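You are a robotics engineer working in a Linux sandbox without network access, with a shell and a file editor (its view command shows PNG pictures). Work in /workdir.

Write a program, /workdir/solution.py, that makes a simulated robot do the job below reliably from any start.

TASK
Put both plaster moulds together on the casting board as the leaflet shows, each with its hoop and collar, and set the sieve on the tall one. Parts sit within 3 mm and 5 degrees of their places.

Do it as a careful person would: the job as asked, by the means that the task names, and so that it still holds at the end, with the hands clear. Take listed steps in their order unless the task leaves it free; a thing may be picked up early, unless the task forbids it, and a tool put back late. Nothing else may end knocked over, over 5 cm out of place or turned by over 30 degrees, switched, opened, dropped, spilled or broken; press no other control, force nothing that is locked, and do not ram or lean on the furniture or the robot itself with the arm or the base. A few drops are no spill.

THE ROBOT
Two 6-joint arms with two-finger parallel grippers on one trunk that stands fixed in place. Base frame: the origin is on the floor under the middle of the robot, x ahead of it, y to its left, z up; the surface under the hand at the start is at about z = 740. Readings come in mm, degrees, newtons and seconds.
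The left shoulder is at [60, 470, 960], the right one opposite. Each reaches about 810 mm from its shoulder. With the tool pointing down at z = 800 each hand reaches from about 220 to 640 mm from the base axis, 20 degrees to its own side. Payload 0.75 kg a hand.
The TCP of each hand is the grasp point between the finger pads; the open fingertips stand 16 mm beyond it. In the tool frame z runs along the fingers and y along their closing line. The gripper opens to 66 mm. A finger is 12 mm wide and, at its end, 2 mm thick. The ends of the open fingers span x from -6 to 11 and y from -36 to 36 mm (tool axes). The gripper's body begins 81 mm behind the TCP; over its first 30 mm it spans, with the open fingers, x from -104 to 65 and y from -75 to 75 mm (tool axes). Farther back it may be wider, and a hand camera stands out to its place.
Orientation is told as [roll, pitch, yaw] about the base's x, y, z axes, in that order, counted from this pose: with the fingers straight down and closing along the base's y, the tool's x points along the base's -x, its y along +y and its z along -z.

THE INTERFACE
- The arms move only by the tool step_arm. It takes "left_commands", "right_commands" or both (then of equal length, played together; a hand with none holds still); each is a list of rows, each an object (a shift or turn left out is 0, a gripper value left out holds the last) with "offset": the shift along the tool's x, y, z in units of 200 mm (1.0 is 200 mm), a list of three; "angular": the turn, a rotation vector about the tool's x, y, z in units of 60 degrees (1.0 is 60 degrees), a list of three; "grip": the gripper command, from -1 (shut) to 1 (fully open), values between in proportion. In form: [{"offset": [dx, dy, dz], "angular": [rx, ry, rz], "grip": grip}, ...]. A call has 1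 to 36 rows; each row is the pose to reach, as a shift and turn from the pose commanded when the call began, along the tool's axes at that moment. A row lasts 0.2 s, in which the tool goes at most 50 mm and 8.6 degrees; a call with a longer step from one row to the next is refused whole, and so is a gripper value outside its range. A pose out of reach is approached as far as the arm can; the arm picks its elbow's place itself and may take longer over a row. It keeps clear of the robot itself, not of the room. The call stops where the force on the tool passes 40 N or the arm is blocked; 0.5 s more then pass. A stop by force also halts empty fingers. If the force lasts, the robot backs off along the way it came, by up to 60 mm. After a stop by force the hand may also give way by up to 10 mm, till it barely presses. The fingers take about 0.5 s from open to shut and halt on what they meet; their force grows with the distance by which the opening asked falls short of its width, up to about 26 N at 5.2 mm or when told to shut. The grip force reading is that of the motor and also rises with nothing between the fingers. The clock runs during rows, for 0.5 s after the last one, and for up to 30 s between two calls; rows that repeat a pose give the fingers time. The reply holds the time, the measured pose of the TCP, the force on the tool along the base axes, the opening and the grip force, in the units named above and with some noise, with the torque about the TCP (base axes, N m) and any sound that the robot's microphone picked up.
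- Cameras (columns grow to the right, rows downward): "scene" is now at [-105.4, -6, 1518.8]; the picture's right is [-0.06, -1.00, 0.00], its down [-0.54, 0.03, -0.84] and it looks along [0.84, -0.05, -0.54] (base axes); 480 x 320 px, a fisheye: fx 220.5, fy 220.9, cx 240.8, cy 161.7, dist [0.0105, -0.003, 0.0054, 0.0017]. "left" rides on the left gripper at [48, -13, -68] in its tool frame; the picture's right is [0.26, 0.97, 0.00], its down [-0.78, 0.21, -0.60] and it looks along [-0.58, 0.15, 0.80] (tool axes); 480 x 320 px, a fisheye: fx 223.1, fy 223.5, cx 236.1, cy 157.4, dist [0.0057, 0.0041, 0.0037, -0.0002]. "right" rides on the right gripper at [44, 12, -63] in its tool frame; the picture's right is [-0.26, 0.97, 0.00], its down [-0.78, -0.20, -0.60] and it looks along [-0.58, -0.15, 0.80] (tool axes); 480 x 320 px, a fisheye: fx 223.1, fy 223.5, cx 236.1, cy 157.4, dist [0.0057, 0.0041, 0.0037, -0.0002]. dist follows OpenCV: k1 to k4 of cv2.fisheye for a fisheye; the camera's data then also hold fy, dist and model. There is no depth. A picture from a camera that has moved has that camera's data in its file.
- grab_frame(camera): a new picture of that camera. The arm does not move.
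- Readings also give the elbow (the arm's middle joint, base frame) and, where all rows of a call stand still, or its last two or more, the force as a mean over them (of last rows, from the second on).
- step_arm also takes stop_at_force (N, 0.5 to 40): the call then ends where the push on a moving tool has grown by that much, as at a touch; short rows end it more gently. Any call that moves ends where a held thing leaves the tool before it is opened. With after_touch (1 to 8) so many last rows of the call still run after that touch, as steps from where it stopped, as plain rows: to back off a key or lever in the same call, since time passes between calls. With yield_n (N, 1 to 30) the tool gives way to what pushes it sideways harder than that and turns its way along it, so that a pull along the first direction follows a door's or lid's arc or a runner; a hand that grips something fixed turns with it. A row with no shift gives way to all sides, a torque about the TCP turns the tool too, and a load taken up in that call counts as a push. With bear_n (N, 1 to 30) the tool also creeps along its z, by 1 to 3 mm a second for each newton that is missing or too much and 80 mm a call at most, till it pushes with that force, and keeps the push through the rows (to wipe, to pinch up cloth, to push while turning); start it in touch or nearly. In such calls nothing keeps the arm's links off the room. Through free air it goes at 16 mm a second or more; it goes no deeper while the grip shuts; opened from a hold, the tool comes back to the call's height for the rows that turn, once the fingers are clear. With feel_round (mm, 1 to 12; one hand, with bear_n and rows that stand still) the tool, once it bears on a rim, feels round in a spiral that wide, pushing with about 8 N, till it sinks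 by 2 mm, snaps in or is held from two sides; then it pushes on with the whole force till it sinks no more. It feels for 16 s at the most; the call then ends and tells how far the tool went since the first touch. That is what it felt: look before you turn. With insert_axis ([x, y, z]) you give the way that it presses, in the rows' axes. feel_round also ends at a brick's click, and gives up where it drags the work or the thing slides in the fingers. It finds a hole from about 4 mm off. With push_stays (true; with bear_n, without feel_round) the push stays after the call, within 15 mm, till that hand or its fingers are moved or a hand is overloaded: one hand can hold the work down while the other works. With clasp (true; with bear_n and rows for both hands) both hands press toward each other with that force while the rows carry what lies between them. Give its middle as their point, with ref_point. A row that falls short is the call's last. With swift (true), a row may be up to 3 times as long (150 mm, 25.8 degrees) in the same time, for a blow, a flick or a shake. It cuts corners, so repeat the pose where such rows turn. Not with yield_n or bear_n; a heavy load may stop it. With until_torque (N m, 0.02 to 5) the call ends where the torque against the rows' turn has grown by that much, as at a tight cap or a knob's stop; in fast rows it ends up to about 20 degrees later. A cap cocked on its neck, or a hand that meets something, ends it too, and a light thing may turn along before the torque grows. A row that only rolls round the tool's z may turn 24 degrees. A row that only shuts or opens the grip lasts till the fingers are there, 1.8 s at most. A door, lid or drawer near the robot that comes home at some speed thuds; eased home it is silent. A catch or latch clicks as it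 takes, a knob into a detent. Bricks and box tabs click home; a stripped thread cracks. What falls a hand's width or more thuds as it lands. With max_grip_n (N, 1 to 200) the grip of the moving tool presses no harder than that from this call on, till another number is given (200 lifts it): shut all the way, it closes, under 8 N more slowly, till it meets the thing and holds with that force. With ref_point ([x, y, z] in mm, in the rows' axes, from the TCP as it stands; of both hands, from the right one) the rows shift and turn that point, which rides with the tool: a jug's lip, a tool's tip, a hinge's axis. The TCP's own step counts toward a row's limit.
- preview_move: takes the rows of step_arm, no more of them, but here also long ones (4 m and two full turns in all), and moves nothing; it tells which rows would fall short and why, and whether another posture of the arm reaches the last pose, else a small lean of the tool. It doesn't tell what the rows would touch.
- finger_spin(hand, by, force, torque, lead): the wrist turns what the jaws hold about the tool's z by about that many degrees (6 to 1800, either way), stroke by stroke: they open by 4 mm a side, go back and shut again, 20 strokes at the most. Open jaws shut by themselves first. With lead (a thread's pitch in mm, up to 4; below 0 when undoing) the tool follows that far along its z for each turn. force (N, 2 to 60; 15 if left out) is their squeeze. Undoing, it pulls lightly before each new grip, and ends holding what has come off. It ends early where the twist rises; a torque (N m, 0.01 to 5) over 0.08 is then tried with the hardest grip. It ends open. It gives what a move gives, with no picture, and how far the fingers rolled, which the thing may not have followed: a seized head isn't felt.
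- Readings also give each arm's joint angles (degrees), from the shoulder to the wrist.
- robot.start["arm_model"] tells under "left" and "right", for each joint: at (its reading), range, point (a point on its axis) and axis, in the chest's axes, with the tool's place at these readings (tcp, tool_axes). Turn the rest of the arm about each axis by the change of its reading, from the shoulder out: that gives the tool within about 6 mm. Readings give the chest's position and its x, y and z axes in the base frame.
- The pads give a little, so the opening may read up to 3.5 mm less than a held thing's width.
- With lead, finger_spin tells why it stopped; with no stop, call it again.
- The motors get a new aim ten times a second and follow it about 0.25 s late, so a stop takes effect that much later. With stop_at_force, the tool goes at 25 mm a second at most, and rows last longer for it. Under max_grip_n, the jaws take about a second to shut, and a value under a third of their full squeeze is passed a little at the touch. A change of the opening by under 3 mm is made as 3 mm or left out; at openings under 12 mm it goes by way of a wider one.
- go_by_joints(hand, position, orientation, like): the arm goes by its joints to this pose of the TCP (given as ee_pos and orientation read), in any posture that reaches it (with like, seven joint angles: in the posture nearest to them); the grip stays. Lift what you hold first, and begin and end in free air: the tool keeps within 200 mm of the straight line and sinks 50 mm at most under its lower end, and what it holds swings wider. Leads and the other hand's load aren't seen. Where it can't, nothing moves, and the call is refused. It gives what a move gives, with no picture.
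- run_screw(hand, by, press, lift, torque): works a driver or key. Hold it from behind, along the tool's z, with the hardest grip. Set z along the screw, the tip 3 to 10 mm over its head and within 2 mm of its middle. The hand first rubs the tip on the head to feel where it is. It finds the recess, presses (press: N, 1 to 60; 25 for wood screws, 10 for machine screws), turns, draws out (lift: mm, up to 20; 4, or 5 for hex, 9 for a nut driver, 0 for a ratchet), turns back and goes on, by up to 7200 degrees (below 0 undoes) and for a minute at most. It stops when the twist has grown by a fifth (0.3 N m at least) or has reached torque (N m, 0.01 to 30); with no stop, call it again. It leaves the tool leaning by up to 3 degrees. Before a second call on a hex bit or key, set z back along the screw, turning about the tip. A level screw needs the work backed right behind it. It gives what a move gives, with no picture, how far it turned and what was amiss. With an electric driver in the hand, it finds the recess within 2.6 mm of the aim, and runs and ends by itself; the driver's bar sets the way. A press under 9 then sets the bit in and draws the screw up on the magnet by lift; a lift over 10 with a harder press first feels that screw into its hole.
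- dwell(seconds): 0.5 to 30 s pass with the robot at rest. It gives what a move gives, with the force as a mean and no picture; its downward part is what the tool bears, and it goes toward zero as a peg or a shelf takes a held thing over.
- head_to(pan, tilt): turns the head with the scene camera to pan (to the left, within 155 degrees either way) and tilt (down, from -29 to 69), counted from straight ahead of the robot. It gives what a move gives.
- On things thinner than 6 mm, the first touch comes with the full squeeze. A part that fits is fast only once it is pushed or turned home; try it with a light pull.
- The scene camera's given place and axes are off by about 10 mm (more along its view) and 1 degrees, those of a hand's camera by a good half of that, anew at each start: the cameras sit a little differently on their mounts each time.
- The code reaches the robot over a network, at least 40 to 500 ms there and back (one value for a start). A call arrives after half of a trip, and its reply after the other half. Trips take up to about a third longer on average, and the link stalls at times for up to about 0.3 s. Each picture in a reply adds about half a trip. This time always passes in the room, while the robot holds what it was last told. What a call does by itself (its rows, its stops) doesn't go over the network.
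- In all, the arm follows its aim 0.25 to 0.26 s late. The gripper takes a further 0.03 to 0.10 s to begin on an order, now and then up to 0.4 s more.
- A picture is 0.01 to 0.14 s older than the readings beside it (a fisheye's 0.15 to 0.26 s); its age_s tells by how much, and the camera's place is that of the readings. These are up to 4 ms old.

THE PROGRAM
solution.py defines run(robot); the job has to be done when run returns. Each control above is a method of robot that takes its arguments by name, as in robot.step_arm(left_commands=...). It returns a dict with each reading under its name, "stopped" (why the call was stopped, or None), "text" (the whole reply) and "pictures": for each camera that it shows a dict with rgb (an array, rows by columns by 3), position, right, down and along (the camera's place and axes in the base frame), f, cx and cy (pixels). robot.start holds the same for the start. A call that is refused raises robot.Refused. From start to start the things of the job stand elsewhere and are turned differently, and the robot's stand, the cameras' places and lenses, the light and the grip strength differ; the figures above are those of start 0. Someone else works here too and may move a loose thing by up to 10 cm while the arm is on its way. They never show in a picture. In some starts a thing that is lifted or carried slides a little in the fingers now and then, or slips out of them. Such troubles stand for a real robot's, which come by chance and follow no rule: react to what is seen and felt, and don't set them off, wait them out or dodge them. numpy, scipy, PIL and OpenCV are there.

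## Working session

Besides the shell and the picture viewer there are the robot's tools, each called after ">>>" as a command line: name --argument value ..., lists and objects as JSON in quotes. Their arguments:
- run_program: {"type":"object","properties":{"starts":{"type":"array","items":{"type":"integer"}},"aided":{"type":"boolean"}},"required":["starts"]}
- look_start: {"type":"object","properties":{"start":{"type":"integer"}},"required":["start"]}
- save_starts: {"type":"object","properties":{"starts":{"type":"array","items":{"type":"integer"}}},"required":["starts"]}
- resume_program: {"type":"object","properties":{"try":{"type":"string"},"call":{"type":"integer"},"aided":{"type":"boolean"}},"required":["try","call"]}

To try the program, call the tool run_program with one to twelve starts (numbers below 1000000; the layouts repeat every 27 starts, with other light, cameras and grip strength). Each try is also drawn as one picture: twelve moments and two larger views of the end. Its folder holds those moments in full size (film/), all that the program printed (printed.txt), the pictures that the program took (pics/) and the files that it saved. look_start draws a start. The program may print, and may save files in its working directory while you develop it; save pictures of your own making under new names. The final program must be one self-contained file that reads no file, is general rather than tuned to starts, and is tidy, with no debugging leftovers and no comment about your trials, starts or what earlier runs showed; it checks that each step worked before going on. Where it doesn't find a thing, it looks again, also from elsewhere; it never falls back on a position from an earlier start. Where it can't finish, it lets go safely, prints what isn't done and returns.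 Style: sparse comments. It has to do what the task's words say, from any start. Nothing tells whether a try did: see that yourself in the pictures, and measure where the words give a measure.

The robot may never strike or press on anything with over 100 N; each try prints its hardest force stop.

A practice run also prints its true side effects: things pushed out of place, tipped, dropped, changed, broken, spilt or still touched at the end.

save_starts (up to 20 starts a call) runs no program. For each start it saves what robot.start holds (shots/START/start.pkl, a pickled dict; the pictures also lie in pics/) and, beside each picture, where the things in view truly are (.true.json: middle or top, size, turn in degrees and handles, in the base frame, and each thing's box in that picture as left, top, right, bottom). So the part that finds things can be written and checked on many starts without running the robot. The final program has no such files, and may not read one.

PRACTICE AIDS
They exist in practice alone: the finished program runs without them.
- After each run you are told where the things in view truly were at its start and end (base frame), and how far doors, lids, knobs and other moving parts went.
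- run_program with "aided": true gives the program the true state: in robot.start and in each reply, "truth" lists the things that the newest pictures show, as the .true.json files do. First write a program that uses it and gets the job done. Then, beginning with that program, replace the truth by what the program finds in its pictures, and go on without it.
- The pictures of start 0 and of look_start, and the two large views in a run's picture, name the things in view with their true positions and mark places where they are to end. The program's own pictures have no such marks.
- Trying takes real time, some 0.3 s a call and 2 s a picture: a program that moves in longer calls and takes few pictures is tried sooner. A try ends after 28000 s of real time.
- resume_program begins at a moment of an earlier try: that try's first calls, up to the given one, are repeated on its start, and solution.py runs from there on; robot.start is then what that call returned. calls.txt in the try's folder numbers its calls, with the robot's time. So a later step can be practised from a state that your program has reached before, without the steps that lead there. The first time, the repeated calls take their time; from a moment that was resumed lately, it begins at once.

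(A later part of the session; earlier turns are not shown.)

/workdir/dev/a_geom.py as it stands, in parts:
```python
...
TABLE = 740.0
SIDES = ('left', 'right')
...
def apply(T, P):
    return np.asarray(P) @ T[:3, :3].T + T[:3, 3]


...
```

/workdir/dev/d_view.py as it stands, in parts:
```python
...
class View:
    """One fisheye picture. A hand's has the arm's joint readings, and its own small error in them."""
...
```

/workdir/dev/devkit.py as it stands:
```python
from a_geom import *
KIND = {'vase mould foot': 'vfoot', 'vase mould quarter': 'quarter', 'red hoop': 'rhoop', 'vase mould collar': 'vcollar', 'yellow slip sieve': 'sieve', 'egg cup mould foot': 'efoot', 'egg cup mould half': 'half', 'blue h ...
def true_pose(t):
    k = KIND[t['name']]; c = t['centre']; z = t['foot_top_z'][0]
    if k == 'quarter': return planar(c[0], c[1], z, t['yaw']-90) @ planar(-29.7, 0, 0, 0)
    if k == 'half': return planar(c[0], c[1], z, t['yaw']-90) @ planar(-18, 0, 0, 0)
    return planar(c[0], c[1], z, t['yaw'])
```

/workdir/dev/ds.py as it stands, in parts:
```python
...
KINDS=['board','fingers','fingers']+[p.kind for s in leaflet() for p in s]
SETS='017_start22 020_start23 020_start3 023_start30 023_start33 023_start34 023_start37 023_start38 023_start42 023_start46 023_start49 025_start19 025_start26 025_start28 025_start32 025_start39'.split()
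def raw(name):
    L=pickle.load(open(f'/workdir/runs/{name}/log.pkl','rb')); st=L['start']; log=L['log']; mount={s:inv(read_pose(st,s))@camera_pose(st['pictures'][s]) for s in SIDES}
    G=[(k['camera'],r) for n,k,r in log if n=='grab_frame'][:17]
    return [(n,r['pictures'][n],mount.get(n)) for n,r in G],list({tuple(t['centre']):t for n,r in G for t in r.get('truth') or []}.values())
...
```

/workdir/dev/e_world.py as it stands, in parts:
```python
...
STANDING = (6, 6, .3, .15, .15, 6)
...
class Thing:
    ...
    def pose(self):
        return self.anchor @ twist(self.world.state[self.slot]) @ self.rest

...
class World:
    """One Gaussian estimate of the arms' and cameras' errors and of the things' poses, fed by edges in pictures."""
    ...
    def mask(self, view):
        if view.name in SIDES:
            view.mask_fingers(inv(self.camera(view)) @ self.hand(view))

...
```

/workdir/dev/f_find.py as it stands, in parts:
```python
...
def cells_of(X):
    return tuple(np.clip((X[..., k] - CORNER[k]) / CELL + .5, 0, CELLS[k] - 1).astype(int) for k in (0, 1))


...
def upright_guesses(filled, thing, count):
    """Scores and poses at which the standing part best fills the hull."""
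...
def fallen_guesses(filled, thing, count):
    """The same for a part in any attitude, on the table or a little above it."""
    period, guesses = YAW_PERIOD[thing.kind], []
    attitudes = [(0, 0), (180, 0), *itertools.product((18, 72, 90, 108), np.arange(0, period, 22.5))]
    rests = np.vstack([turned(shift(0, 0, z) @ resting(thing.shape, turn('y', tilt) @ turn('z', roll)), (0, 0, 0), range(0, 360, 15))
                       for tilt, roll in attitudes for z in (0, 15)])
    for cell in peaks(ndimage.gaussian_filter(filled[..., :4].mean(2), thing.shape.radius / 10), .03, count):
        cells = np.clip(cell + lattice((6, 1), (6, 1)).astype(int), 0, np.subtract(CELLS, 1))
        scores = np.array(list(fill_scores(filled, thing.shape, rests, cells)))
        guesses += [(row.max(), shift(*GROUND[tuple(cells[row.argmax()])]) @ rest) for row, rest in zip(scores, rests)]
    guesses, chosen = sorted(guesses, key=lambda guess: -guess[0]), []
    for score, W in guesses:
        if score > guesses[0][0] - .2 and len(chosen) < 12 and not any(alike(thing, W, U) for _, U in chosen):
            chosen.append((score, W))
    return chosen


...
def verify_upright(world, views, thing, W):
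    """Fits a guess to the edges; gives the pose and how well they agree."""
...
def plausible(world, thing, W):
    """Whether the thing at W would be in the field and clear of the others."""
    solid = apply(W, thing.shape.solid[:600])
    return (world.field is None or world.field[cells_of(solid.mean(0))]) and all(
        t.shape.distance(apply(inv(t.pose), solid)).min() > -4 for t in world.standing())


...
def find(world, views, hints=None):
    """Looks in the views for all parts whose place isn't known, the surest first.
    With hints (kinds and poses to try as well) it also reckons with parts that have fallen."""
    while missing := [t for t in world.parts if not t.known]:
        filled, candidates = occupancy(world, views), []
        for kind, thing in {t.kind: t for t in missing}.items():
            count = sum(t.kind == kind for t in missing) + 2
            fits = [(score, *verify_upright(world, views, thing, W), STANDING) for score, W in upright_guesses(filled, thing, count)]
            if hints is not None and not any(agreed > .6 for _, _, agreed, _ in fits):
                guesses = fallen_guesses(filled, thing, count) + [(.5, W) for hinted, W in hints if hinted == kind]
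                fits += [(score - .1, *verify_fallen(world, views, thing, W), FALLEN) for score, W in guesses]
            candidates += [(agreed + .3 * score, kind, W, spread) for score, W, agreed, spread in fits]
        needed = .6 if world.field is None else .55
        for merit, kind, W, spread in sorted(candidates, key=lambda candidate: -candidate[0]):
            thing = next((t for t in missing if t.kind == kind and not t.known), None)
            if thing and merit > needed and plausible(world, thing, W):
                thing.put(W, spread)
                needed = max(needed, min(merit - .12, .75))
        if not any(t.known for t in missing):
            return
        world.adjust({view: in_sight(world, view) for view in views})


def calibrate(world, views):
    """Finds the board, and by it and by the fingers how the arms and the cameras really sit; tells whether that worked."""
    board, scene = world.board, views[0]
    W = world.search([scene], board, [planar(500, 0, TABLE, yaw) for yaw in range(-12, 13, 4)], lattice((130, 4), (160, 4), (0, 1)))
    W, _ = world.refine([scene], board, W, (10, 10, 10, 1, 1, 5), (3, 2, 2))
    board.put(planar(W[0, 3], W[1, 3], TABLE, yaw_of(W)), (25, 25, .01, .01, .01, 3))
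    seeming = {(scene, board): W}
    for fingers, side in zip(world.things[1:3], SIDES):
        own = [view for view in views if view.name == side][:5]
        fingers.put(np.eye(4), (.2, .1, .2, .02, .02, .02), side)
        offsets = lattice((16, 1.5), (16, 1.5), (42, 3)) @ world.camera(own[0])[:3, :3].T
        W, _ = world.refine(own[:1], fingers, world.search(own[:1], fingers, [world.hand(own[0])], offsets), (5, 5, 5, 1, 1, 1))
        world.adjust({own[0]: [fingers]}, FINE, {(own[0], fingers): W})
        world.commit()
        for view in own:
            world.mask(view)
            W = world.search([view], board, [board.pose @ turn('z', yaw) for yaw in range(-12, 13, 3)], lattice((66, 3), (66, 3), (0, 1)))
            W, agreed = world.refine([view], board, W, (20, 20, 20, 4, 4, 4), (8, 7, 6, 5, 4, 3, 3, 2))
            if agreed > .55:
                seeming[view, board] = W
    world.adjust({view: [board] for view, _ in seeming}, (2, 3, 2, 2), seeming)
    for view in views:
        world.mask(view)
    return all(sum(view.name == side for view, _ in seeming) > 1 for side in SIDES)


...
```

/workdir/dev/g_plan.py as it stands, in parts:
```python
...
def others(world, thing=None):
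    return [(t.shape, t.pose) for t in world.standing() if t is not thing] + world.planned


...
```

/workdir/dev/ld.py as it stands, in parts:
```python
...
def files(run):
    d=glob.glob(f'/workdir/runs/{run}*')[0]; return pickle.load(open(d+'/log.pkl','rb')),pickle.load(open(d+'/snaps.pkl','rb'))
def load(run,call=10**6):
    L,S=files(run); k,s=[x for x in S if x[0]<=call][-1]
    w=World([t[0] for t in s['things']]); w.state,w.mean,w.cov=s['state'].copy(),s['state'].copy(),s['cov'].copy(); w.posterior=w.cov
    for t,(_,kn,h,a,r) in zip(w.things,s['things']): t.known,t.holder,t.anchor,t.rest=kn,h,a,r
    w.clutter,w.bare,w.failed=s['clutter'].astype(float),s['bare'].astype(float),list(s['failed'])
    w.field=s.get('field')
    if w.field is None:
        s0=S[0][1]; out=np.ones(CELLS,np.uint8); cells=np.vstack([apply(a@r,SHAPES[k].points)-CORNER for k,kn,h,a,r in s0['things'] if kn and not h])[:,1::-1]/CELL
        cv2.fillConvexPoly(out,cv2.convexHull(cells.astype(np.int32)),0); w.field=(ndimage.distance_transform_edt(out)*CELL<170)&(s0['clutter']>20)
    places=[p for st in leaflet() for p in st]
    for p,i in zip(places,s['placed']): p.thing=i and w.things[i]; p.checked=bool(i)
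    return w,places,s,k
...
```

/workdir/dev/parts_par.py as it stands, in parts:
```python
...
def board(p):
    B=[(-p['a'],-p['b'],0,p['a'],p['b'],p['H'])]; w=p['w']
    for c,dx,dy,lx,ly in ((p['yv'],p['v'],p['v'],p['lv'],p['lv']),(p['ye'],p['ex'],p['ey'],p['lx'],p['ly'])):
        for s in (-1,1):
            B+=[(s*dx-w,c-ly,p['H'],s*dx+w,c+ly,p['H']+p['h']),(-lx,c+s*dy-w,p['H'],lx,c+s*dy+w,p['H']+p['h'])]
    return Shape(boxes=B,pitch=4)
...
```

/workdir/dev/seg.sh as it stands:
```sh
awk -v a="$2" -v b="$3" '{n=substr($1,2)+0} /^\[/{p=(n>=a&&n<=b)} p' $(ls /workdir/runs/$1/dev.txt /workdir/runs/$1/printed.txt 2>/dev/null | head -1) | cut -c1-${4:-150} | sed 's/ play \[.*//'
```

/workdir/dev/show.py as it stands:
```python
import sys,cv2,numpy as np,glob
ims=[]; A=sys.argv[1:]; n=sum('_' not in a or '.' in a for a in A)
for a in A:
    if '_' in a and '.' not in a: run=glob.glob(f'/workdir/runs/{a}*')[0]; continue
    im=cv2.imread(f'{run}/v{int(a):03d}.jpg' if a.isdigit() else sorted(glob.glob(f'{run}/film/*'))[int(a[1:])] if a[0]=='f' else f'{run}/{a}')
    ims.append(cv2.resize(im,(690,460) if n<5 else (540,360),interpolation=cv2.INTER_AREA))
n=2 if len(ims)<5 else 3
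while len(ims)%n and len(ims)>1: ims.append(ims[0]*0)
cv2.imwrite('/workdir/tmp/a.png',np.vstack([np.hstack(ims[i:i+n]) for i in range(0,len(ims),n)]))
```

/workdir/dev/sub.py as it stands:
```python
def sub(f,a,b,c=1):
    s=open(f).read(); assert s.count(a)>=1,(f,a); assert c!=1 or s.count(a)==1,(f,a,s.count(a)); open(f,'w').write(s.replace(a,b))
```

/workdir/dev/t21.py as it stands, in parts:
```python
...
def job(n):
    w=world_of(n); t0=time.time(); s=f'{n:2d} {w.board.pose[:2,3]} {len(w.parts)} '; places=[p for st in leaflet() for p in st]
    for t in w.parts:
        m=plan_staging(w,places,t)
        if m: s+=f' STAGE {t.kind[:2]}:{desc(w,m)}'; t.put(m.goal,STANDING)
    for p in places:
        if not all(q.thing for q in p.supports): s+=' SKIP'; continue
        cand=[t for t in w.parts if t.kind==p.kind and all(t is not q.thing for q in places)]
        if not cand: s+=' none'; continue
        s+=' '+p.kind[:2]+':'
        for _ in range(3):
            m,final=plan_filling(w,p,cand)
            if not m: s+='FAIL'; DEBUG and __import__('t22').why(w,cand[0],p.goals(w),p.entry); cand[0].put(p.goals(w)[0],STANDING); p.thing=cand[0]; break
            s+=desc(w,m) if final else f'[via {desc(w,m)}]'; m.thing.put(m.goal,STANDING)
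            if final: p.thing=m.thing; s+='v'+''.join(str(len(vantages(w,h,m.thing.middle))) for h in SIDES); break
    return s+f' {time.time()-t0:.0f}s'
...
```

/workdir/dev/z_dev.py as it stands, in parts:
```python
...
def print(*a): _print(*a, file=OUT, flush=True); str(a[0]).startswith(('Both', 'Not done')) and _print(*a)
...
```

View /workdir/tmp/a.png

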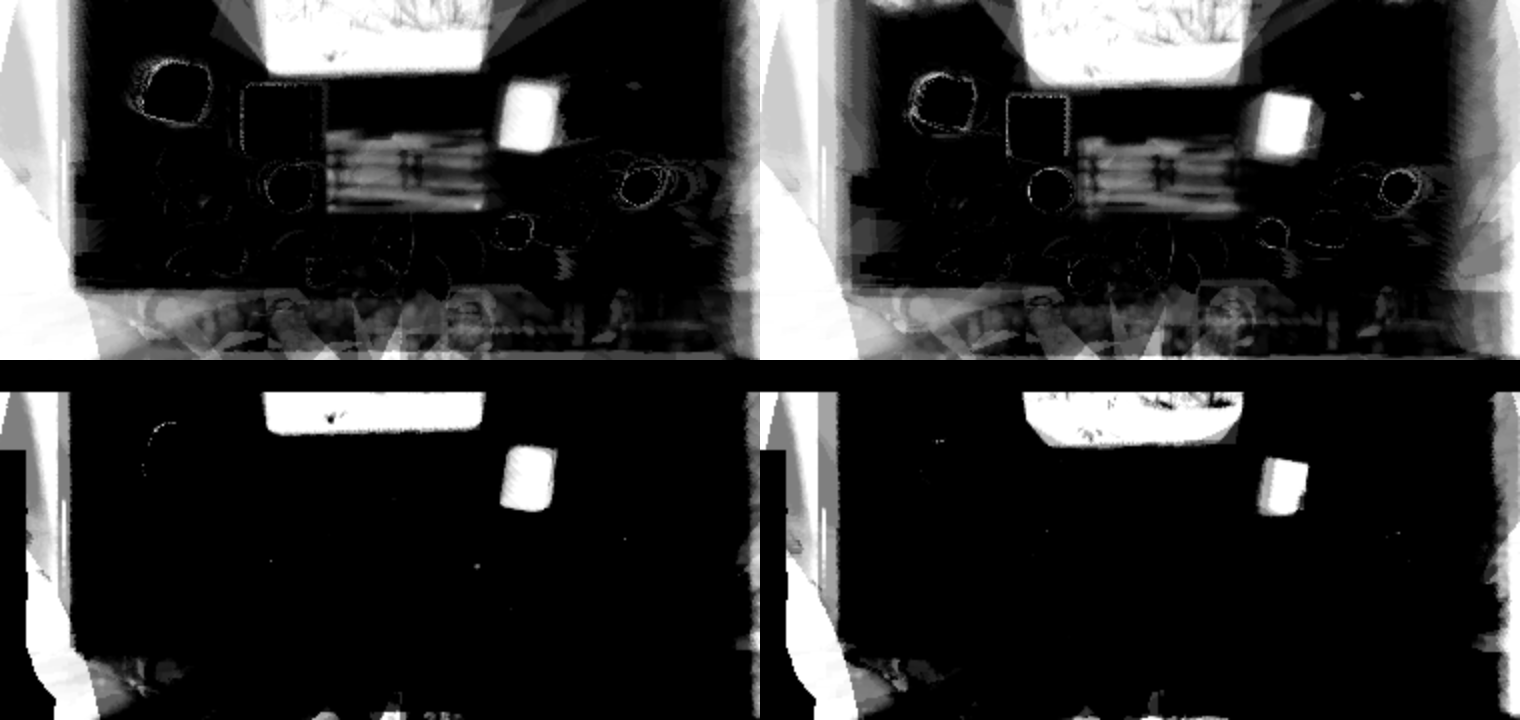

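```bash
cd /workdir/dev; export OMP_NUM_THREADS=1 OPENBLAS_NUM_THREADS=1; python3 - <<'E'
from sub import sub
sub('f_find.py',"attitudes = [(0, 0), (180, 0), *","attitudes = [(0, 0), *")
sub('f_find.py','''            fits = [(score, *verify_upright(world, views, thing, W), STANDING) for score, W in upright_guesses(filled, thing, count)]
''','''            guesses = upright_guesses(filled, thing, count + 12 // len(missing))
            fits = [(score, *verify_upright(world, views, thing, W), STANDING) for score, W in guesses]
''')
sub('f_find.py','''    """Whether the thing at W would be in the field and clear of the others."""
    solid = apply(W, thing.shape.solid[:600])
    return (world.field is None or world.field[cells_of(solid.mean(0))]) and all(
''','''    """Whether the thing at W would be in the field, and clear of the table and the others."""
    solid = apply(W, thing.shape.solid[:600])
    return (world.field is None or world.field[cells_of(solid.mean(0))]) and solid[:, 2].min() > TABLE - 4 and all(
''')
sub('ld.py',"    if w.field is None:","    if 'field' not in s:")
E
cat > t55.py <<'E'
from ds import *
import f_find
def go(name):
    G,T=raw(name); w=World(KINDS); V=[View(n,p,m,66) if n in SIDES else View(n,p) for n,p,m in G]; [w.mask(v) for v in V]
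    R=[]; _r=w.refine
    def refine(views,thing,W,*a,**k):
        r=_r(views,thing,W,*a,**k); R.append(f'{views[0].name[0]}{thing.kind[0]}{r[1]:.2f}'); return r
    w.refine=refine
    ok=calibrate(w,V); return name,ok,' '.join(R),w.board.pose[:2,3].round()
if __name__=='__main__':
    from multiprocessing import Pool
    for r in Pool(2).imap(go,sys.argv[1:] or [d.split('/')[-1] for d in sorted(glob.glob('/workdir/runs/027*'))]+SETS): print(*r,flush=True)
E
python3 t55.py
```

```text
027_start55 False sb0.74 lf0.84 lb0.75 lb0.78 lb0.88 lb0.63 lb0.90 rf0.83 rb0.53 rb0.47 rb0.41 rb0.51 rb0.72 [529.  47.]
027_start56 True sb0.67 lf0.86 lb0.94 lb0.85 lb0.95 lb0.79 lb0.90 rf0.81 rb0.89 rb0.61 rb0.92 rb0.67 rb0.30 [477.  49.]
027_start58 True sb0.82 lf0.85 lb0.83 lb0.83 lb0.90 lb0.82 lb0.85 rf0.84 rb0.93 rb0.83 rb0.95 rb0.61 rb0.93 [529. -53.]
027_start59 True sb0.79 lf0.87 lb0.87 lb0.88 lb0.96 lb0.63 lb0.95 rf0.81 rb0.85 rb0.83 rb0.95 rb0.81 rb0.95 [574.  -3.]
027_start60 True sb0.77 lf0.82 lb0.95 lb0.91 lb0.95 lb0.64 lb0.84 rf0.85 rb0.94 rb0.90 rb0.94 rb0.72 rb0.80 [478.  -1.]
027_start62 True sb0.86 lf0.81 lb0.87 lb0.84 lb0.96 lb0.76 lb0.94 rf0.84 rb0.84 rb0.84 rb0.95 rb0.85 rb0.85 [576.  57.]
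027_start63 True sb0.79 lf0.83 lb0.96 lb0.87 lb0.95 lb0.77 lb0.93 rf0.84 rb0.94 rb0.84 rb0.95 rb0.63 rb0.40 [481.  51.]
027_start67 True sb0.81 lf0.85 lb0.82 lb0.86 lb0.96 lb0.68 lb0.93 rf0.86 rb0.86 rb0.83 rb0.96 rb0.84 rb0.94 [526.   1.]
027_start68 True sb0.72 lf0.85 lb0.82 lb0.73 lb0.96 lb0.56 lb0.94 rf0.86 rb0.75 rb0.55 rb0.62 rb0.70 rb0.78 [580.  56.]
027_start71 True sb0.82 lf0.87 lb0.85 lb0.81 lb0.92 lb0.85 lb0.86 rf0.86 rb0.86 rb0.81 rb0.95 rb0.85 rb0.94 [574. -50.]
027_start75 True sb0.74 lf0.86 lb0.84 lb0.85 lb0.96 lb0.81 lb0.93 rf0.83 rb0.79 rb0.83 rb0.94 rb0.72 rb0.94 [525.  -1.]
027_start79 True sb0.76 lf0.77 lb0.75 lb0.55 lb0.92 lb0.64 lb0.92 rf0.84 rb0.79 rb0.71 rb0.93 rb0.67 rb0.82 [517. 102.]
017_start22 True sb0.61 lf0.79 lb0.89 lb0.46 lb0.90 lb0.59 lb0.44 rf0.83 rb0.92 rb0.89 rb0.95 rb0.86 rb0.91 [476. -50.]
020_start23 True sb0.78 lf0.84 lb0.95 lb0.87 lb0.95 lb0.77 lb0.86 rf0.84 rb0.95 rb0.88 rb0.95 rb0.83 rb0.79 [476.   0.]
020_start3 True sb0.72 lf0.85 lb0.91 lb0.88 lb0.92 lb0.77 lb0.74 rf0.86 rb0.95 rb0.86 rb0.96 rb0.70 rb0.91 [479. -51.]
023_start30 True sb0.77 lf0.85 lb0.89 lb0.79 lb0.89 lb0.72 lb0.63 rf0.64 rb0.95 rb0.86 rb0.95 rb0.53 rb0.92 [478. -52.]
023_start33 True sb0.71 lf0.83 lb0.94 lb0.85 lb0.94 lb0.61 lb0.83 rf0.84 rb0.95 rb0.86 rb0.95 rb0.72 rb0.76 [478.  -2.]
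023_start34 True sb0.80 lf0.86 lb0.94 lb0.84 lb0.93 lb0.81 lb0.90 rf0.85 rb0.95 rb0.89 rb0.96 rb0.83 rb0.79 [478.   2.]
023_start37 True sb0.74 lf0.86 lb0.94 lb0.86 lb0.95 lb0.75 lb0.85 rf0.82 rb0.86 rb0.55 rb0.65 rb0.64 rb0.84 [474.   2.]
023_start38 True sb0.70 lf0.85 lb0.81 lb0.84 lb0.94 lb0.70 lb0.93 rf0.80 rb0.82 rb0.84 rb0.92 rb0.62 rb0.94 [525.  -2.]
023_start42 True sb0.79 lf0.87 lb0.86 lb0.81 lb0.95 lb0.80 lb0.93 rf0.84 rb0.84 rb0.83 rb0.95 rb0.80 rb0.95 [526.   1.]
023_start46 True sb0.78 lf0.83 lb0.88 lb0.72 lb0.91 lb0.79 lb0.37 rf0.87 rb0.92 rb0.86 rb0.94 rb0.67 rb0.90 [474. -49.]
023_start49 True sb0.77 lf0.85 lb0.63 lb0.50 lb0.94 lb0.85 lb0.41 rf0.85 rb0.92 rb0.82 rb0.94 rb0.84 rb0.89 [476. -50.]
025_start19 True sb0.80 lf0.77 lb0.93 lb0.75 lb0.94 lb0.83 lb0.10 rf0.83 rb0.94 rb0.90 rb0.94 rb0.90 rb0.91 [476. -49.]
025_start26 True sb0.83 lf0.86 lb0.80 lb0.87 lb0.95 lb0.76 lb0.75 rf0.86 rb0.76 rb0.79 rb0.93 rb0.77 rb0.92 [529. -50.]
025_start28 True sb0.77 lf0.84 lb0.88 lb0.81 lb0.95 lb0.70 lb0.92 rf0.78 rb0.58 rb0.50 rb0.56 rb0.46 rb0.79 [533.  47.]
025_start32 True sb0.83 lf0.86 lb0.85 lb0.86 lb0.96 lb0.64 lb0.94 rf0.87 rb0.84 rb0.86 rb0.95 rb0.69 rb0.95 [574.  -3.]
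025_start39 True sb0.82 lf0.85 lb0.94 lb0.93 lb0.96 lb0.84 lb0.94 rf0.87 rb0.90 rb0.87 rb0.93 rb0.83 rb0.08 [479.  98.]
```

```bash
cd /workdir/dev; export OMP_NUM_THREADS=1 OPENBLAS_NUM_THREADS=1; python3 - <<'E'
from sub import sub
sub('f_find.py','''            W, agreed = world.refine([view], board, W, (20, 20, 20, 4, 4, 4), (8, 7, 6, 5, 4, 3, 3, 2))
            if agreed > .55:''','''            for _ in range(3):
                W, agreed = world.refine([view], board, W, (20, 20, 20, 4, 4, 4), (12, 10, 8, 6, 5, 4, 3, 2))
            if agreed > .55:''')
sub('t55.py',"R.append(f'{views[0].name[0]}{thing.kind[0]}{r[1]:.2f}')","R.append(f'{views[0].name[0]}{r[1]*100:.0f}')")
E
time python3 t55.py 027_start55 027_start56 027_start63 027_start68 027_start79 017_start22 023_start37 023_start46 023_start49 025_start19 025_start28 025_start39
```

```text
027_start55 True s74 l84 l75 l75 l75 l78 l77 l77 l88 l88 l88 l63 l63 l63 l90 l90 l90 r83 r58 r75 r75 r46 r46 r46 r45 r74 r86 r46 r48 r50 r73 r72 r72 [530.  54.]
027_start56 True s67 l86 l94 l94 l94 l85 l85 l85 l95 l95 l95 l79 l79 l79 l90 l91 l91 r81 r88 r88 r88 r60 r76 r83 r92 r92 r92 r67 r67 r67 r29 r31 r33 [477.  49.]
027_start63 True s79 l83 l96 l96 l96 l87 l87 l87 l95 l95 l95 l79 l79 l79 l93 l93 l93 r84 r94 r94 r94 r84 r84 r84 r95 r95 r95 r70 r70 r70 r33 r41 r48 [481.  51.]
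027_start68 True s72 l85 l82 l82 l82 l74 l75 l75 l96 l96 l96 l60 l61 l61 l94 l94 l94 r86 r84 r84 r84 r54 r79 r77 r68 r94 r94 r70 r70 r70 r82 r83 r83 [579.  59.]
027_start79 True s76 l77 l75 l75 l75 l56 l83 l83 l92 l92 l92 l64 l64 l64 l92 l92 l92 r84 r79 r79 r79 r76 r76 r76 r93 r93 r93 r66 r66 r66 r82 r73 r69 [518. 102.]
017_start22 True s61 l79 l89 l89 l89 l66 l70 l70 l90 l90 l90 l64 l59 l65 l42 l51 l52 r83 r92 r92 r92 r89 r89 r89 r95 r95 r95 r86 r86 r86 r91 r91 r91 [476. -51.]
023_start37 True s74 l86 l94 l94 l94 l86 l86 l86 l95 l95 l95 l75 l76 l75 l85 l85 l85 r82 r86 r86 r86 r75 r75 r75 r88 r88 r88 r65 r66 r66 r84 r87 r87 [474.   2.]
023_start46 True s78 l83 l88 l88 l88 l72 l72 l72 l91 l91 l91 l79 l79 l79 l37 l43 l47 r87 r92 r92 r92 r86 r86 r86 r94 r94 r94 r69 r83 r83 r90 r90 r90 [474. -49.]
023_start49 True s77 l85 l93 l93 l93 l56 l74 l74 l94 l94 l94 l85 l85 l85 l40 l44 l45 r85 r92 r92 r92 r82 r82 r82 r94 r94 r94 r84 r84 r84 r89 r90 r90 [476. -50.]
025_start19 True s80 l77 l93 l93 l93 l88 l89 l89 l94 l94 l94 l84 l84 l84 l10 l6 l0 r83 r94 r94 r94 r90 r90 r90 r94 r94 r94 r90 r90 r90 r91 r91 r91 [475. -49.]
025_start28 True s77 l84 l87 l87 l87 l81 l81 l81 l95 l95 l95 l70 l70 l70 l92 l92 l92 r78 r66 r81 r81 r50 r49 r50 r58 r92 r92 r46 r63 r69 r79 r79 r78 [531.  53.]
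025_start39 True s82 l85 l94 l94 l94 l93 l93 l93 l96 l96 l96 l84 l84 l84 l94 l94 l94 r87 r90 r90 r90 r86 r86 r86 r93 r93 r93 r83 r81 r80 r9 r8 r10 [479.  98.]
real	0m26.445s
user	0m50.152s
sys	0m1.390s
```

```bash
cd /workdir/dev; bash seg.sh 027_start62 61 175 190 | head -90
```

```text
[61 139s] survey real 183 board [576.8  57.  740.   -0.   -0.    0.8] missing []
[61 139s] [ 0.4 -0.1  0.   0.9  1.6 -3.6 -4.6  3.  13.4 -0.5 -0.1  0.2  2.1 -0.4 -1.1]
[61 139s] [ 1.1  0.5 -0.7 -0.9 -2.  -2.3  2.7  2.6  0.7  0.3  0.2 -0.5 -1.6  0.6  0.2]
[61 139s] PICK vfoot left at [662.5 316.6 755.7] lean 20 w 44.0 cost 3.9 to [575.8 127.  756. ] real 223
[65 175s] look1 bo:0.90 vf:0.65 rh:0.79
[70 183s] look2 vf:0.60
[71 184s]   settle [ 2.   0.1  0.8 -0.4  0.   0.3] -> [-0.4  0.7  0.4 -0.2  0.3 -0. ] 1
[72 186s]   settle [ 0.3 -0.1  0.1 -0.2  0.1 -0.2] -> [ 0.3 -0.1  0.1 -0.2  0.1 -0.2] 0
[76 192s] look3 vf*:0.55 bo:0.66
[76 192s]      moved vfoot [ 0.2 -0.5  0.2  0.1  0.2 -0.2]
[76 192s]   width 43.4 inhand-nominal [ 1.5  0.4 -0.4  0.5  0.3  0.2]
[80 201s] look4 vf*:0.59 bo:0.97
[80 201s]      moved vfoot [ 0.  -0.1 -0.  -0.  -0.1  0. ]
[84 207s] look5 vf*:0.60
[84 207s]      moved vfoot [ 0. -0. -0.  0.  0.  0.]
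[88 211s]   settle [ 2.3 -0.9  1.9 -0.3 -0.6  0.2] -> [ 0.9 -0.1  2.9  0.1 -0.1 -0.1] 2
[90 213s] look6 vf*:0.58
[90 213s]      moved vfoot [-0. -0. -0.  0.  0. -0.]
[96 218s]   settle [ 0.8 -0.4  3.2  0.1 -0.2 -0.1] -> [-0.4  0.4  0.9  0.1  0.2 -0.2] 6
[101 223s] look7 vf*:0.58
[101 223s]      moved vfoot [ 0.   0.1  0.1  0.5 -0.  -0.2]
[101 223s]   SEAT False [-0.9  0.8 -5.1  0.2 -0.1  0.1] J [-36.4  63.6  48.6   8.4  47.1 -20.6]
[104 227s] look8 vf*:0.59
[104 227s]      moved vfoot [ 0.   0.1  0.   0.   0.  -0.1]
[106 229s]   settle [ 0.2  0.2 -0.6  0.1 -0.1 -0.1] -> [ 0.2  0.2 -0.6  0.1 -0.1 -0.1] 0
[108 231s] look9 vf*:0.58
[108 231s]      moved vfoot [-0. -0.  0. -0.  0. -0.]
[108 231s]   settle [ 0.1 -0.5 -0.5  0.1 -0.1 -0.1] -> [ 0.1 -0.5 -0.5  0.1 -0.1 -0.1] 0
[113 236s] look10 vf*:0.59
[113 236s]      moved vfoot [-0.  -0.   0.  -0.4  0.1 -0.1]
[113 236s]   SEAT False [-0.7  0.2 -4.1  0.3  0.8 -0. ] J [-36.5  63.2  49.6   9.2  46.1 -21.5]
[116 240s] look11 vf*:0.58
[116 240s]      moved vfoot [ 0.  -0.   0.  -0.5  0.  -0. ]
[119 244s]   settle [ 1.9 -1.2  2.  -0.2 -0.3  0.1] -> [ 0.2  0.4  1.4  0.1 -0.1  0.1] 1
[121 245s] look12 vf*:0.59
[121 245s]      moved vfoot [0. 0. 0. 0. 0. 0.]
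[121 245s]   settle [-0.7 -0.1  1.2  0.2 -0.   0. ] -> [-0.7 -0.1  1.2  0.2 -0.   0. ] 0
[126 250s] look13 vf*:0.62
[126 250s]      moved vfoot [ 0.  -0.1  0.  -0.3  0.1  0. ]
[126 250s]   SEAT False [-1.9  0.7 -5.9  0.5  0.8 -0. ] J [-36.3  63.7  48.1   8.1  47.6 -20.5]
[129 255s] look14 vf*:0.59
[129 255s]      moved vfoot [ 0.   0.1  0.   0.1 -0.1 -0. ]
[132 258s]   settle [ 1.2 -0.7  1.8 -0.2 -0.2 -0. ] -> [-0.6  0.1  0.7 -0.2  0.   0.3] 1
[134 259s] look15 vf*:0.60
[134 259s]      moved vfoot [0.  0.  0.  0.1 0.  0. ]
[135 261s]   settle [-1.7 -0.2  0.2 -0.2  0.1  0.3] -> [ 0.1  0.5  2.   0.1 -0.3  0. ] 1
[140 266s] look16 vf*:0.60
[140 266s]      moved vfoot [ 0.   0.   0.   0.3  0.  -0. ]
[140 266s]   SEAT False [-1.1  1.3 -5.9  0.5 -0.   0.2] J [-36.2  63.9  47.7   7.6  48.  -20. ]
the vfoot does not go in
[143 270s] look17 vf*:0.58
[143 270s]      moved vfoot [ 0.  -0.  -0.  -0.1 -0.   0. ]
found no spot to set the vfoot down
[145 272s] look18 vf*:0.59
[145 272s]      moved vfoot [-0.  0.  0.  0.  0. -0.]
found no spot to set the vfoot down
[147 275s] look19 vf*:0.58
[147 275s]      moved vfoot [-0.  0.  0. -0. -0. -0.]
found no spot to set the vfoot down
[149 277s] look20 vf*:0.59
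[149 277s]      moved vfoot [ 0. -0. -0. -0.  0. -0.]
found no spot to set the vfoot down
[151 280s] look21 vf*:0.60
[151 280s]      moved vfoot [ 0.  0.  0.  0.  0. -0.]
found no spot to set the vfoot down
[153 282s] look22 vf*:0.60
[153 282s]      moved vfoot [ 0. -0. -0.  0. -0.  0.]
found no spot to set the vfoot down
[155 284s] look23 vf*:0.60
[155 284s]      moved vfoot [-0.  0. -0.  0. -0.  0.]
found no spot to set the vfoot down
[157 287s] look24 vf*:0.60
[157 287s]      moved vfoot [-0. -0. -0.  0. -0.  0.]
found no spot to set the vfoot down
[159 289s] look25 vf*:0.58
[159 289s]      moved vfoot [-0. -0. -0.  0.  0. -0.]
found no spot to set the vfoot down
[161 292s] look26 vf*:0.58
[161 292s]      moved vfoot [ 0.  0.  0.  0. -0. -0.]
found no spot to set the vfoot down
[163 294s] look27 vf*:0.59
[163 294s]      moved vfoot [0. 0. 0. 0. 0. 0.]
found no spot to set the vfoot down
[165 296s] look28 vf*:0.57
[165 296s]      moved vfoot [-0. -0. -0. -0. -0.  0.]
found no spot to set the vfoot down
[167 299s] look29 vf*:0.58
[167 299s]      moved vfoot [ 0. -0.  0. -0.  0. -0.]
found no spot to set the vfoot down
Not done: vase foot, egg cup foot, egg cup half, egg cup half, vase quarter, vase quarter, vase quarter, vase quarter, blue hoop, red hoop, egg cup collar, vase collar, sieve
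```

```bash
cd /workdir/dev; export OMP_NUM_THREADS=1 OPENBLAS_NUM_THREADS=1; grep "look[1-7] " ../runs/027_start62/dev.txt; cat > tr.py <<'E'
from ld import *
run,a,b,kind=sys.argv[1],int(sys.argv[2]),int(sys.argv[3]),sys.argv[4]
L,_=files(run); last=None
for k in range(a,b):
    n,kw,rep=L['log'][k]
    if n=='grab_frame':
        s=kw['camera']; p=np.array(L['log'][k-1][2][s+'_ee_pos']) if s!='scene' else np.zeros(3); X=[x for x in rep.get('truth') or [] if KIND.get(x['name'])==kind]
        x=min(X,key=lambda x:np.linalg.norm(np.array(x['centre'])-p),default=None)
        print(k+1,x and (x['centre'],x['yaw'],x['tilt']),p,'F',L['log'][k-1][2].get(s+'_wrist_force'),L['log'][k-1][2].get(s+'_grip_width'))
E
python3 tr.py 027_start62 61 145 vfoot; python3 show.py 027_start62 3 4 5 7
```

```text
[65 175s] look1 bo:0.90 vf:0.65 rh:0.79 play [-0.01  0.06  0.    0.01 -0.05 -0.01]
[70 183s] look2 vf:0.60 play [-0.04  0.02  0.04  0.03 -0.03  0.02]
[76 192s] look3 vf*:0.55 bo:0.66 play [-0.01 -0.01 -0.01 -0.01 -0.   -0.  ]
[80 201s] look4 vf*:0.59 bo:0.97 play [-0.03  0.   -0.01 -0.   -0.01  0.01]
[84 207s] look5 vf*:0.60 play [-0.02  0.    0.01 -0.01  0.    0.  ]
[90 213s] look6 vf*:0.58 play [-0.   -0.    0.   -0.01 -0.   -0.  ]
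[101 223s] look7 vf*:0.58 play [-0.03 -0.    0.01 -0.01  0.    0.  ]
65 ([664.0, 309.0, 756.0], 156.0, 0) [633.5 335.8 880.1] F [-10.0, 1.9, 0.9] 66.0
70 ([664.0, 309.0, 756.0], 156.0, 0) [655.6 316.6 796.9] F [-12.6, 3.3, 1.3] 60.1
76 ([663.0, 309.0, 766.0], 155.0, 1) [663.  310.4 788.4] F [6.3, -2.0, -7.5] 43.4
80 ([538.0, 122.0, 795.0], -180.0, 1) [535.5 120.  815.8] F [2.0, -0.9, -1.5] 43.4
84 ([572.0, 121.0, 787.0], -180.0, 1) [570.1 118.8 807.9] F [-11.9, 8.4, -2.3] 43.4
90 ([574.0, 120.0, 783.0], -180.0, 0) [572.2 118.5 804.3] F [-1.5, -0.7, -0.9] 43.4
101 ([576.0, 119.0, 777.0], -180.0, 0) [574.1 117.6 797.6] F [-7.8, 6.4, 10.7] 43.4
104 ([575.0, 120.0, 788.0], 180.0, 0) [572.8 117.9 809.5] F [0.3, -0.1, -8.0] 43.4
108 ([575.0, 120.0, 787.0], -180.0, 0) [572.8 118.4 808. ] F [13.7, -10.1, -6.9] 43.4
113 ([576.0, 120.0, 776.0], -180.0, 1) [573.5 118.1 796.7] F [-4.6, 2.2, 7.9] 43.4
116 ([575.0, 120.0, 789.0], -180.0, 1) [572.6 118.6 809.9] F [2.1, -1.8, -8.7] 43.4
121 ([576.0, 120.0, 785.0], -180.0, 0) [574.1 118.3 806.3] F [-11.4, 7.5, 0.3] 43.4
126 ([577.0, 119.0, 778.0], -180.0, 1) [574.9 117.9 798.3] F [-9.7, 4.8, 11.2] 43.4
129 ([577.0, 120.0, 789.0], -180.0, 1) [574.3 118.2 810.4] F [3.6, -3.1, -8.9] 43.4
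134 ([577.0, 120.0, 786.0], 180.0, 0) [574.8 118.1 807. ] F [-12.0, 8.7, -0.9] 43.4
140 ([576.0, 119.0, 778.0], 180.0, 0) [574.5 117.2 798. ] F [-8.1, 5.7, 12.0] 43.4
143 ([576.0, 119.0, 789.0], -180.0, 0) [573.7 117.9 809.4] F [0.3, -0.4, -8.6] 43.4
145 ([576.0, 119.0, 791.0], -180.0, 0) [574.2 117.5 811.4] F [2.0, -1.3, -7.4] 43.4
```

View /workdir/tmp/a.png

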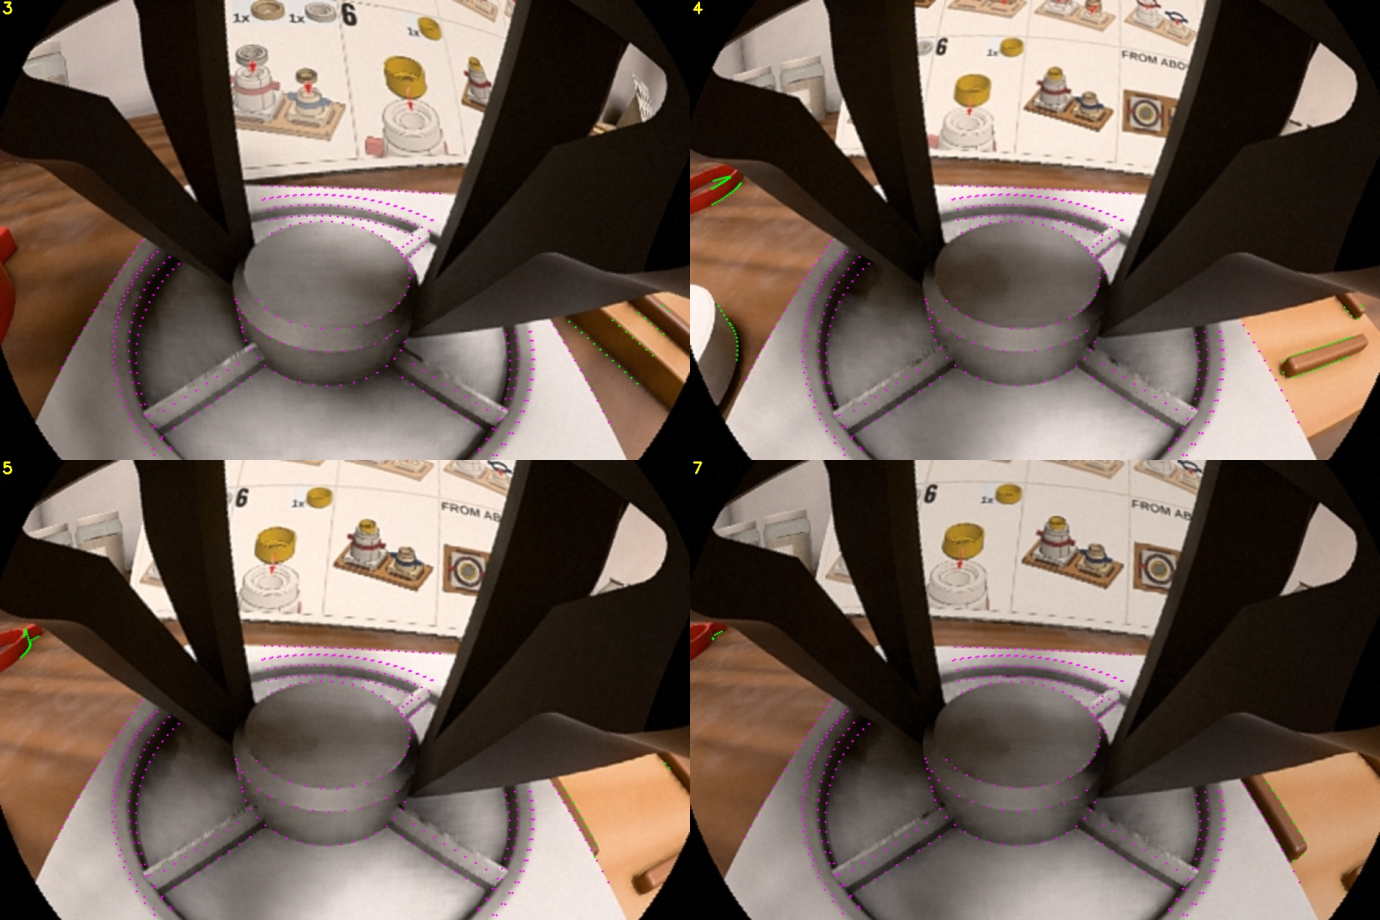

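```bash
cd /workdir/dev; for n in 55 58 59 60 71 79; do echo == $n; grep -B1 -A0 "SEAT False" ../runs/027_start$n/dev.txt | grep SEAT | cut -c1-140; done; python3 tr.py 027_start55 700 770 rhoop; python3 tr.py 027_start58 240 305 quarter; python3 tr.py 027_start60 165 230 half
```

```text
== 55
[720 1356s]   SEAT False [ -1.3  -0.5 -31.4  23.9   0.9   1.4] J [ -28.8   53.3   55.6   -7.8   66.  -109.1]
[740 1379s]   SEAT False [-2.1  2.5 -4.5  1.   0.8  0.2] J [ -36.6   65.1   33.5   13.7   88.6 -122.3]
[757 1400s]   SEAT False [-1.7  0.9 -3.9  0.8  0.9 -0.3] J [ -37.    65.3   33.2   14.8   89.3 -123.1]
[772 1419s]   SEAT False [-3.2  0.9 -5.5  1.2  0.8 -0.3] J [ -37.2   66.1   31.3   15.4   90.6 -123. ]
== 58
[262 634s]   SEAT False [-1.5  3.  -5.2  0.9  0.5  0.3] J [-35.1  61.   45.3 -33.4  45.6  55.7]
[274 654s]   SEAT False [-0.5  1.7 -3.8  0.3  0.   0.2] J [-35.1  61.   45.5 -33.3  45.6  55.6]
[294 683s]   SEAT False [-1.3  3.  -4.5  0.7  0.8  0.3] J [-35.4  60.5  46.5 -33.2  44.1  56.3]
[306 704s]   SEAT False [-0.6  1.2 -3.1  0.   0.1  0.3] J [-35.3  60.8  46.1 -33.2  44.5  56.1]
== 59
[167 396s]   SEAT False [-1.7  0.7 -5.3  0.1 -0.2 -0.1] J [-41.7  66.9  44.6  19.   42.3 -35.2]
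[179 410s]   SEAT False [-1.5  0.8 -5.4  0.3  0.2  0.2] J [-41.9  66.3  46.2  20.8  40.5 -37.4]
[193 426s]   SEAT False [-1.2  0.9 -4.9  1.  -0.1 -0.2] J [-42.   65.9  47.6  21.9  38.8 -39.6]
[256 516s]   SEAT False [-0.9 -0.9 -5.3 -0.8  0.8  0.5] J [ 33.6  64.   50.7  19.5  36.7 -40.2]
== 60
[184 370s]   SEAT False [-1.5 -1.6 -5.8 -1.  -0.4 -0.5] J [ 38.   60.7  44.9   8.4  67.3 131.5]
[196 383s]   SEAT False [-3.  -1.6 -6.  -0.9  0.6  0.2] J [ 38.5  60.7  44.7   6.8  67.4 133.5]
[209 397s]   SEAT False [-2.1 -2.  -5.5 -1.4 -0.   0.1] J [ 38.7  61.1  43.9   6.4  68.2 133.9]
[226 414s]   SEAT False [-1.8 -4.  -4.7 -3.1 -0.2 -7.3] J [ 39.   61.7  42.8   4.8  69.4 135.2]
[588 1013s]   SEAT False [-1.8 -0.9 -4.5 -5.1  0.2  0.6] J [ 37.4  54.9  57.9   4.9  64.5 124.8]
== 71
[163 447s]   SEAT False [-2.7  2.8 -7.9  0.3  0.7 -0.2] J [-46.9  72.5  35.4  25.6  41.6 -41.5]
== 79
[533 1054s]   SEAT False [  2.3  -0.5 -17.8  16.8  -0.5   1.2] J [ -24.6   46.5   66.9   -7.9   60.2 -114.1]
[549 1077s]   SEAT False [ -0.8   0.3 -25.   18.5   1.8   0.9] J [ -25.    45.9   67.1   -6.8   59.5 -115.1]
701 ([629.0, 529.0, 769.0], 60.0, 1) [597.3 472.8 781.5] F [8.0, -0.2, -5.0] 10.8
705 ([488.0, 122.0, 898.0], -90.0, 0) [489.3 188.2 907.9] F [-0.4, 1.7, 2.1] 10.8
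709 ([525.0, 121.0, 890.0], -90.0, 0) [526.1 187.6 899.7] F [-11.0, 5.8, -1.4] 10.8
713 ([524.0, 120.0, 887.0], -90.0, 0) [525.6 186.  896.2] F [1.8, -0.2, 1.6] 10.8
716 ([524.0, 118.0, 874.0], -90.0, 1) [525.5 184.8 883.6] F [2.2, 0.3, 4.8] 10.8
720 ([525.0, 125.0, 866.0], -92.0, 26) [527.7 184.8 848.3] F [2.6, 1.0, 6.7] 10.8
723 ([524.0, 124.0, 912.0], -92.0, 26) [527.2 184.5 894. ] F [1.2, -0.6, -5.4] 10.8
731 ([525.0, 121.0, 885.0], -90.0, 2) [527.6 182.  896.2] F [0.8, -0.1, 1.0] 10.8
736 ([524.0, 119.0, 873.0], -90.0, 3) [527.2 180.8 883.5] F [3.6, -2.4, 2.4] 10.8
740 ([526.0, 118.0, 842.0], -91.0, 3) [529.3 179.8 851.6] F [4.3, -3.1, 12.5] 10.8
743 ([525.0, 118.0, 893.0], -91.0, 3) [529.  179.1 902. ] F [-1.4, 1.3, -4.5] 10.8
749 ([524.0, 121.0, 887.0], -90.0, 1) [526.5 181.6 898.9] F [-1.7, 1.4, 0.1] 10.8
753 ([524.0, 120.0, 873.0], -90.0, 2) [527.  181.3 885.2] F [6.0, -4.3, 2.7] 10.8
757 ([525.0, 119.0, 842.0], -90.0, 3) [528.5 180.5 852.5] F [7.8, -5.1, 13.0] 10.8
760 ([524.0, 120.0, 890.0], -90.0, 3) [527.1 180.6 901.4] F [0.9, 0.0, -5.6] 10.8
764 ([523.0, 119.0, 887.0], -90.0, 1) [527.  179.9 899.9] F [-14.8, 11.8, -3.1] 10.8
768 ([524.0, 118.0, 874.0], -90.0, 2) [527.5 179.2 886.2] F [0.1, -1.5, 2.2] 10.8
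243 ([366.0, -160.0, 806.0], 83.0, 1) [ 363.7 -148.4  849.2] F [1.7, -1.7, -6.0] 26.4
246 ([594.0, 19.0, 853.0], 90.0, 0) [590.8  30.1 896.5] F [0.6, -1.6, 1.3] 26.4
250 ([556.0, 22.0, 835.0], 90.0, 1) [553.5  32.  878.5] F [14.6, -9.5, -3.5] 26.4
257 ([554.0, 19.0, 835.0], 91.0, 1) [550.7  30.5 878.5] F [10.7, -6.7, -4.3] 26.4
262 ([555.0, 17.0, 827.0], 90.0, 1) [551.5  28.7 870.8] F [-1.8, 4.1, 7.3] 26.4
265 ([555.0, 18.0, 835.0], 90.0, 1) [551.4  28.7 878.4] F [-0.3, 0.2, -6.6] 26.4
269 ([553.0, 19.0, 835.0], 90.0, 0) [550.1  29.9 879.2] F [15.2, -9.8, -3.0] 26.4
274 ([555.0, 18.0, 826.0], 90.0, 1) [551.1  28.9 869.5] F [-1.5, 2.4, 6.6] 26.4
277 ([554.0, 19.0, 833.0], 90.0, 1) [551.1  29.9 876.7] F [0.9, -1.2, -6.6] 26.4
287 ([554.0, 17.0, 840.0], 90.0, 1) [550.2  28.5 883.3] F [4.5, -3.5, -2.8] 26.2
294 ([555.0, 17.0, 827.0], 90.0, 1) [550.9  28.1 870.1] F [3.5, 0.3, 7.9] 26.2
297 ([554.0, 18.0, 834.0], 90.0, 0) [550.5  29.  877.5] F [1.0, -0.2, -7.1] 26.2
300 ([554.0, 18.0, 837.0], 90.0, 0) [550.1  28.9 880. ] F [-0.3, -0.7, -5.0] 26.2
166 ([387.0, -220.0, 787.0], -94.0, 1) [ 384.5 -211.9  813.7] F [0.5, 0.7, -6.4] 14.9
171 ([533.0, -77.0, 830.0], 98.0, 0) [539.7 -90.9 856.1] F [-15.0, -10.5, -1.8] 14.5
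175 ([499.0, -79.0, 821.0], 97.0, 1) [505.1 -92.9 846.7] F [15.8, 11.0, -3.6] 14.5
179 ([493.0, -78.0, 815.0], 98.0, 0) [499.6 -91.9 840.9] F [13.2, 11.1, -3.4] 14.5
184 ([494.0, -77.0, 807.0], 98.0, 2) [501.  -91.3 832.8] F [1.9, 1.3, 9.7] 14.9
187 ([493.0, -77.0, 817.0], 98.0, 1) [499.2 -91.2 842. ] F [2.1, 1.2, -5.6] 14.9
191 ([493.0, -79.0, 816.0], 98.0, 0) [499.1 -92.6 841.6] F [-10.1, -9.2, 0.0] 14.9
196 ([495.0, -77.0, 807.0], 97.0, 1) [501.3 -91.2 833. ] F [0.1, -1.0, 10.0] 14.9
199 ([495.0, -77.0, 818.0], 98.0, 1) [500.5 -91.3 843.2] F [4.2, 3.2, -6.0] 14.5
204 ([492.0, -78.0, 816.0], 97.0, 0) [498.4 -91.9 841.9] F [-8.3, -7.9, 0.3] 14.5
209 ([495.0, -77.0, 807.0], 98.0, 2) [501.  -90.7 832.6] F [0.7, -1.3, 7.8] 14.9
212 ([494.0, -76.0, 817.0], 97.0, 2) [500.1 -90.5 842.6] F [4.1, 3.4, -5.4] 14.5
220 ([492.0, -77.0, 815.0], 97.0, 1) [498.3 -90.1 841.8] F [-5.4, -4.2, 0.2] 14.5
226 ([495.0, -77.0, 806.0], 98.0, 3) [501.2 -91.9 831.7] F [1.7, 0.6, 10.8] 14.9
230 ([491.0, -79.0, 818.0], 97.0, 3) [496.8 -93.  844. ] F [8.5, 7.4, -3.6] 14.5
```

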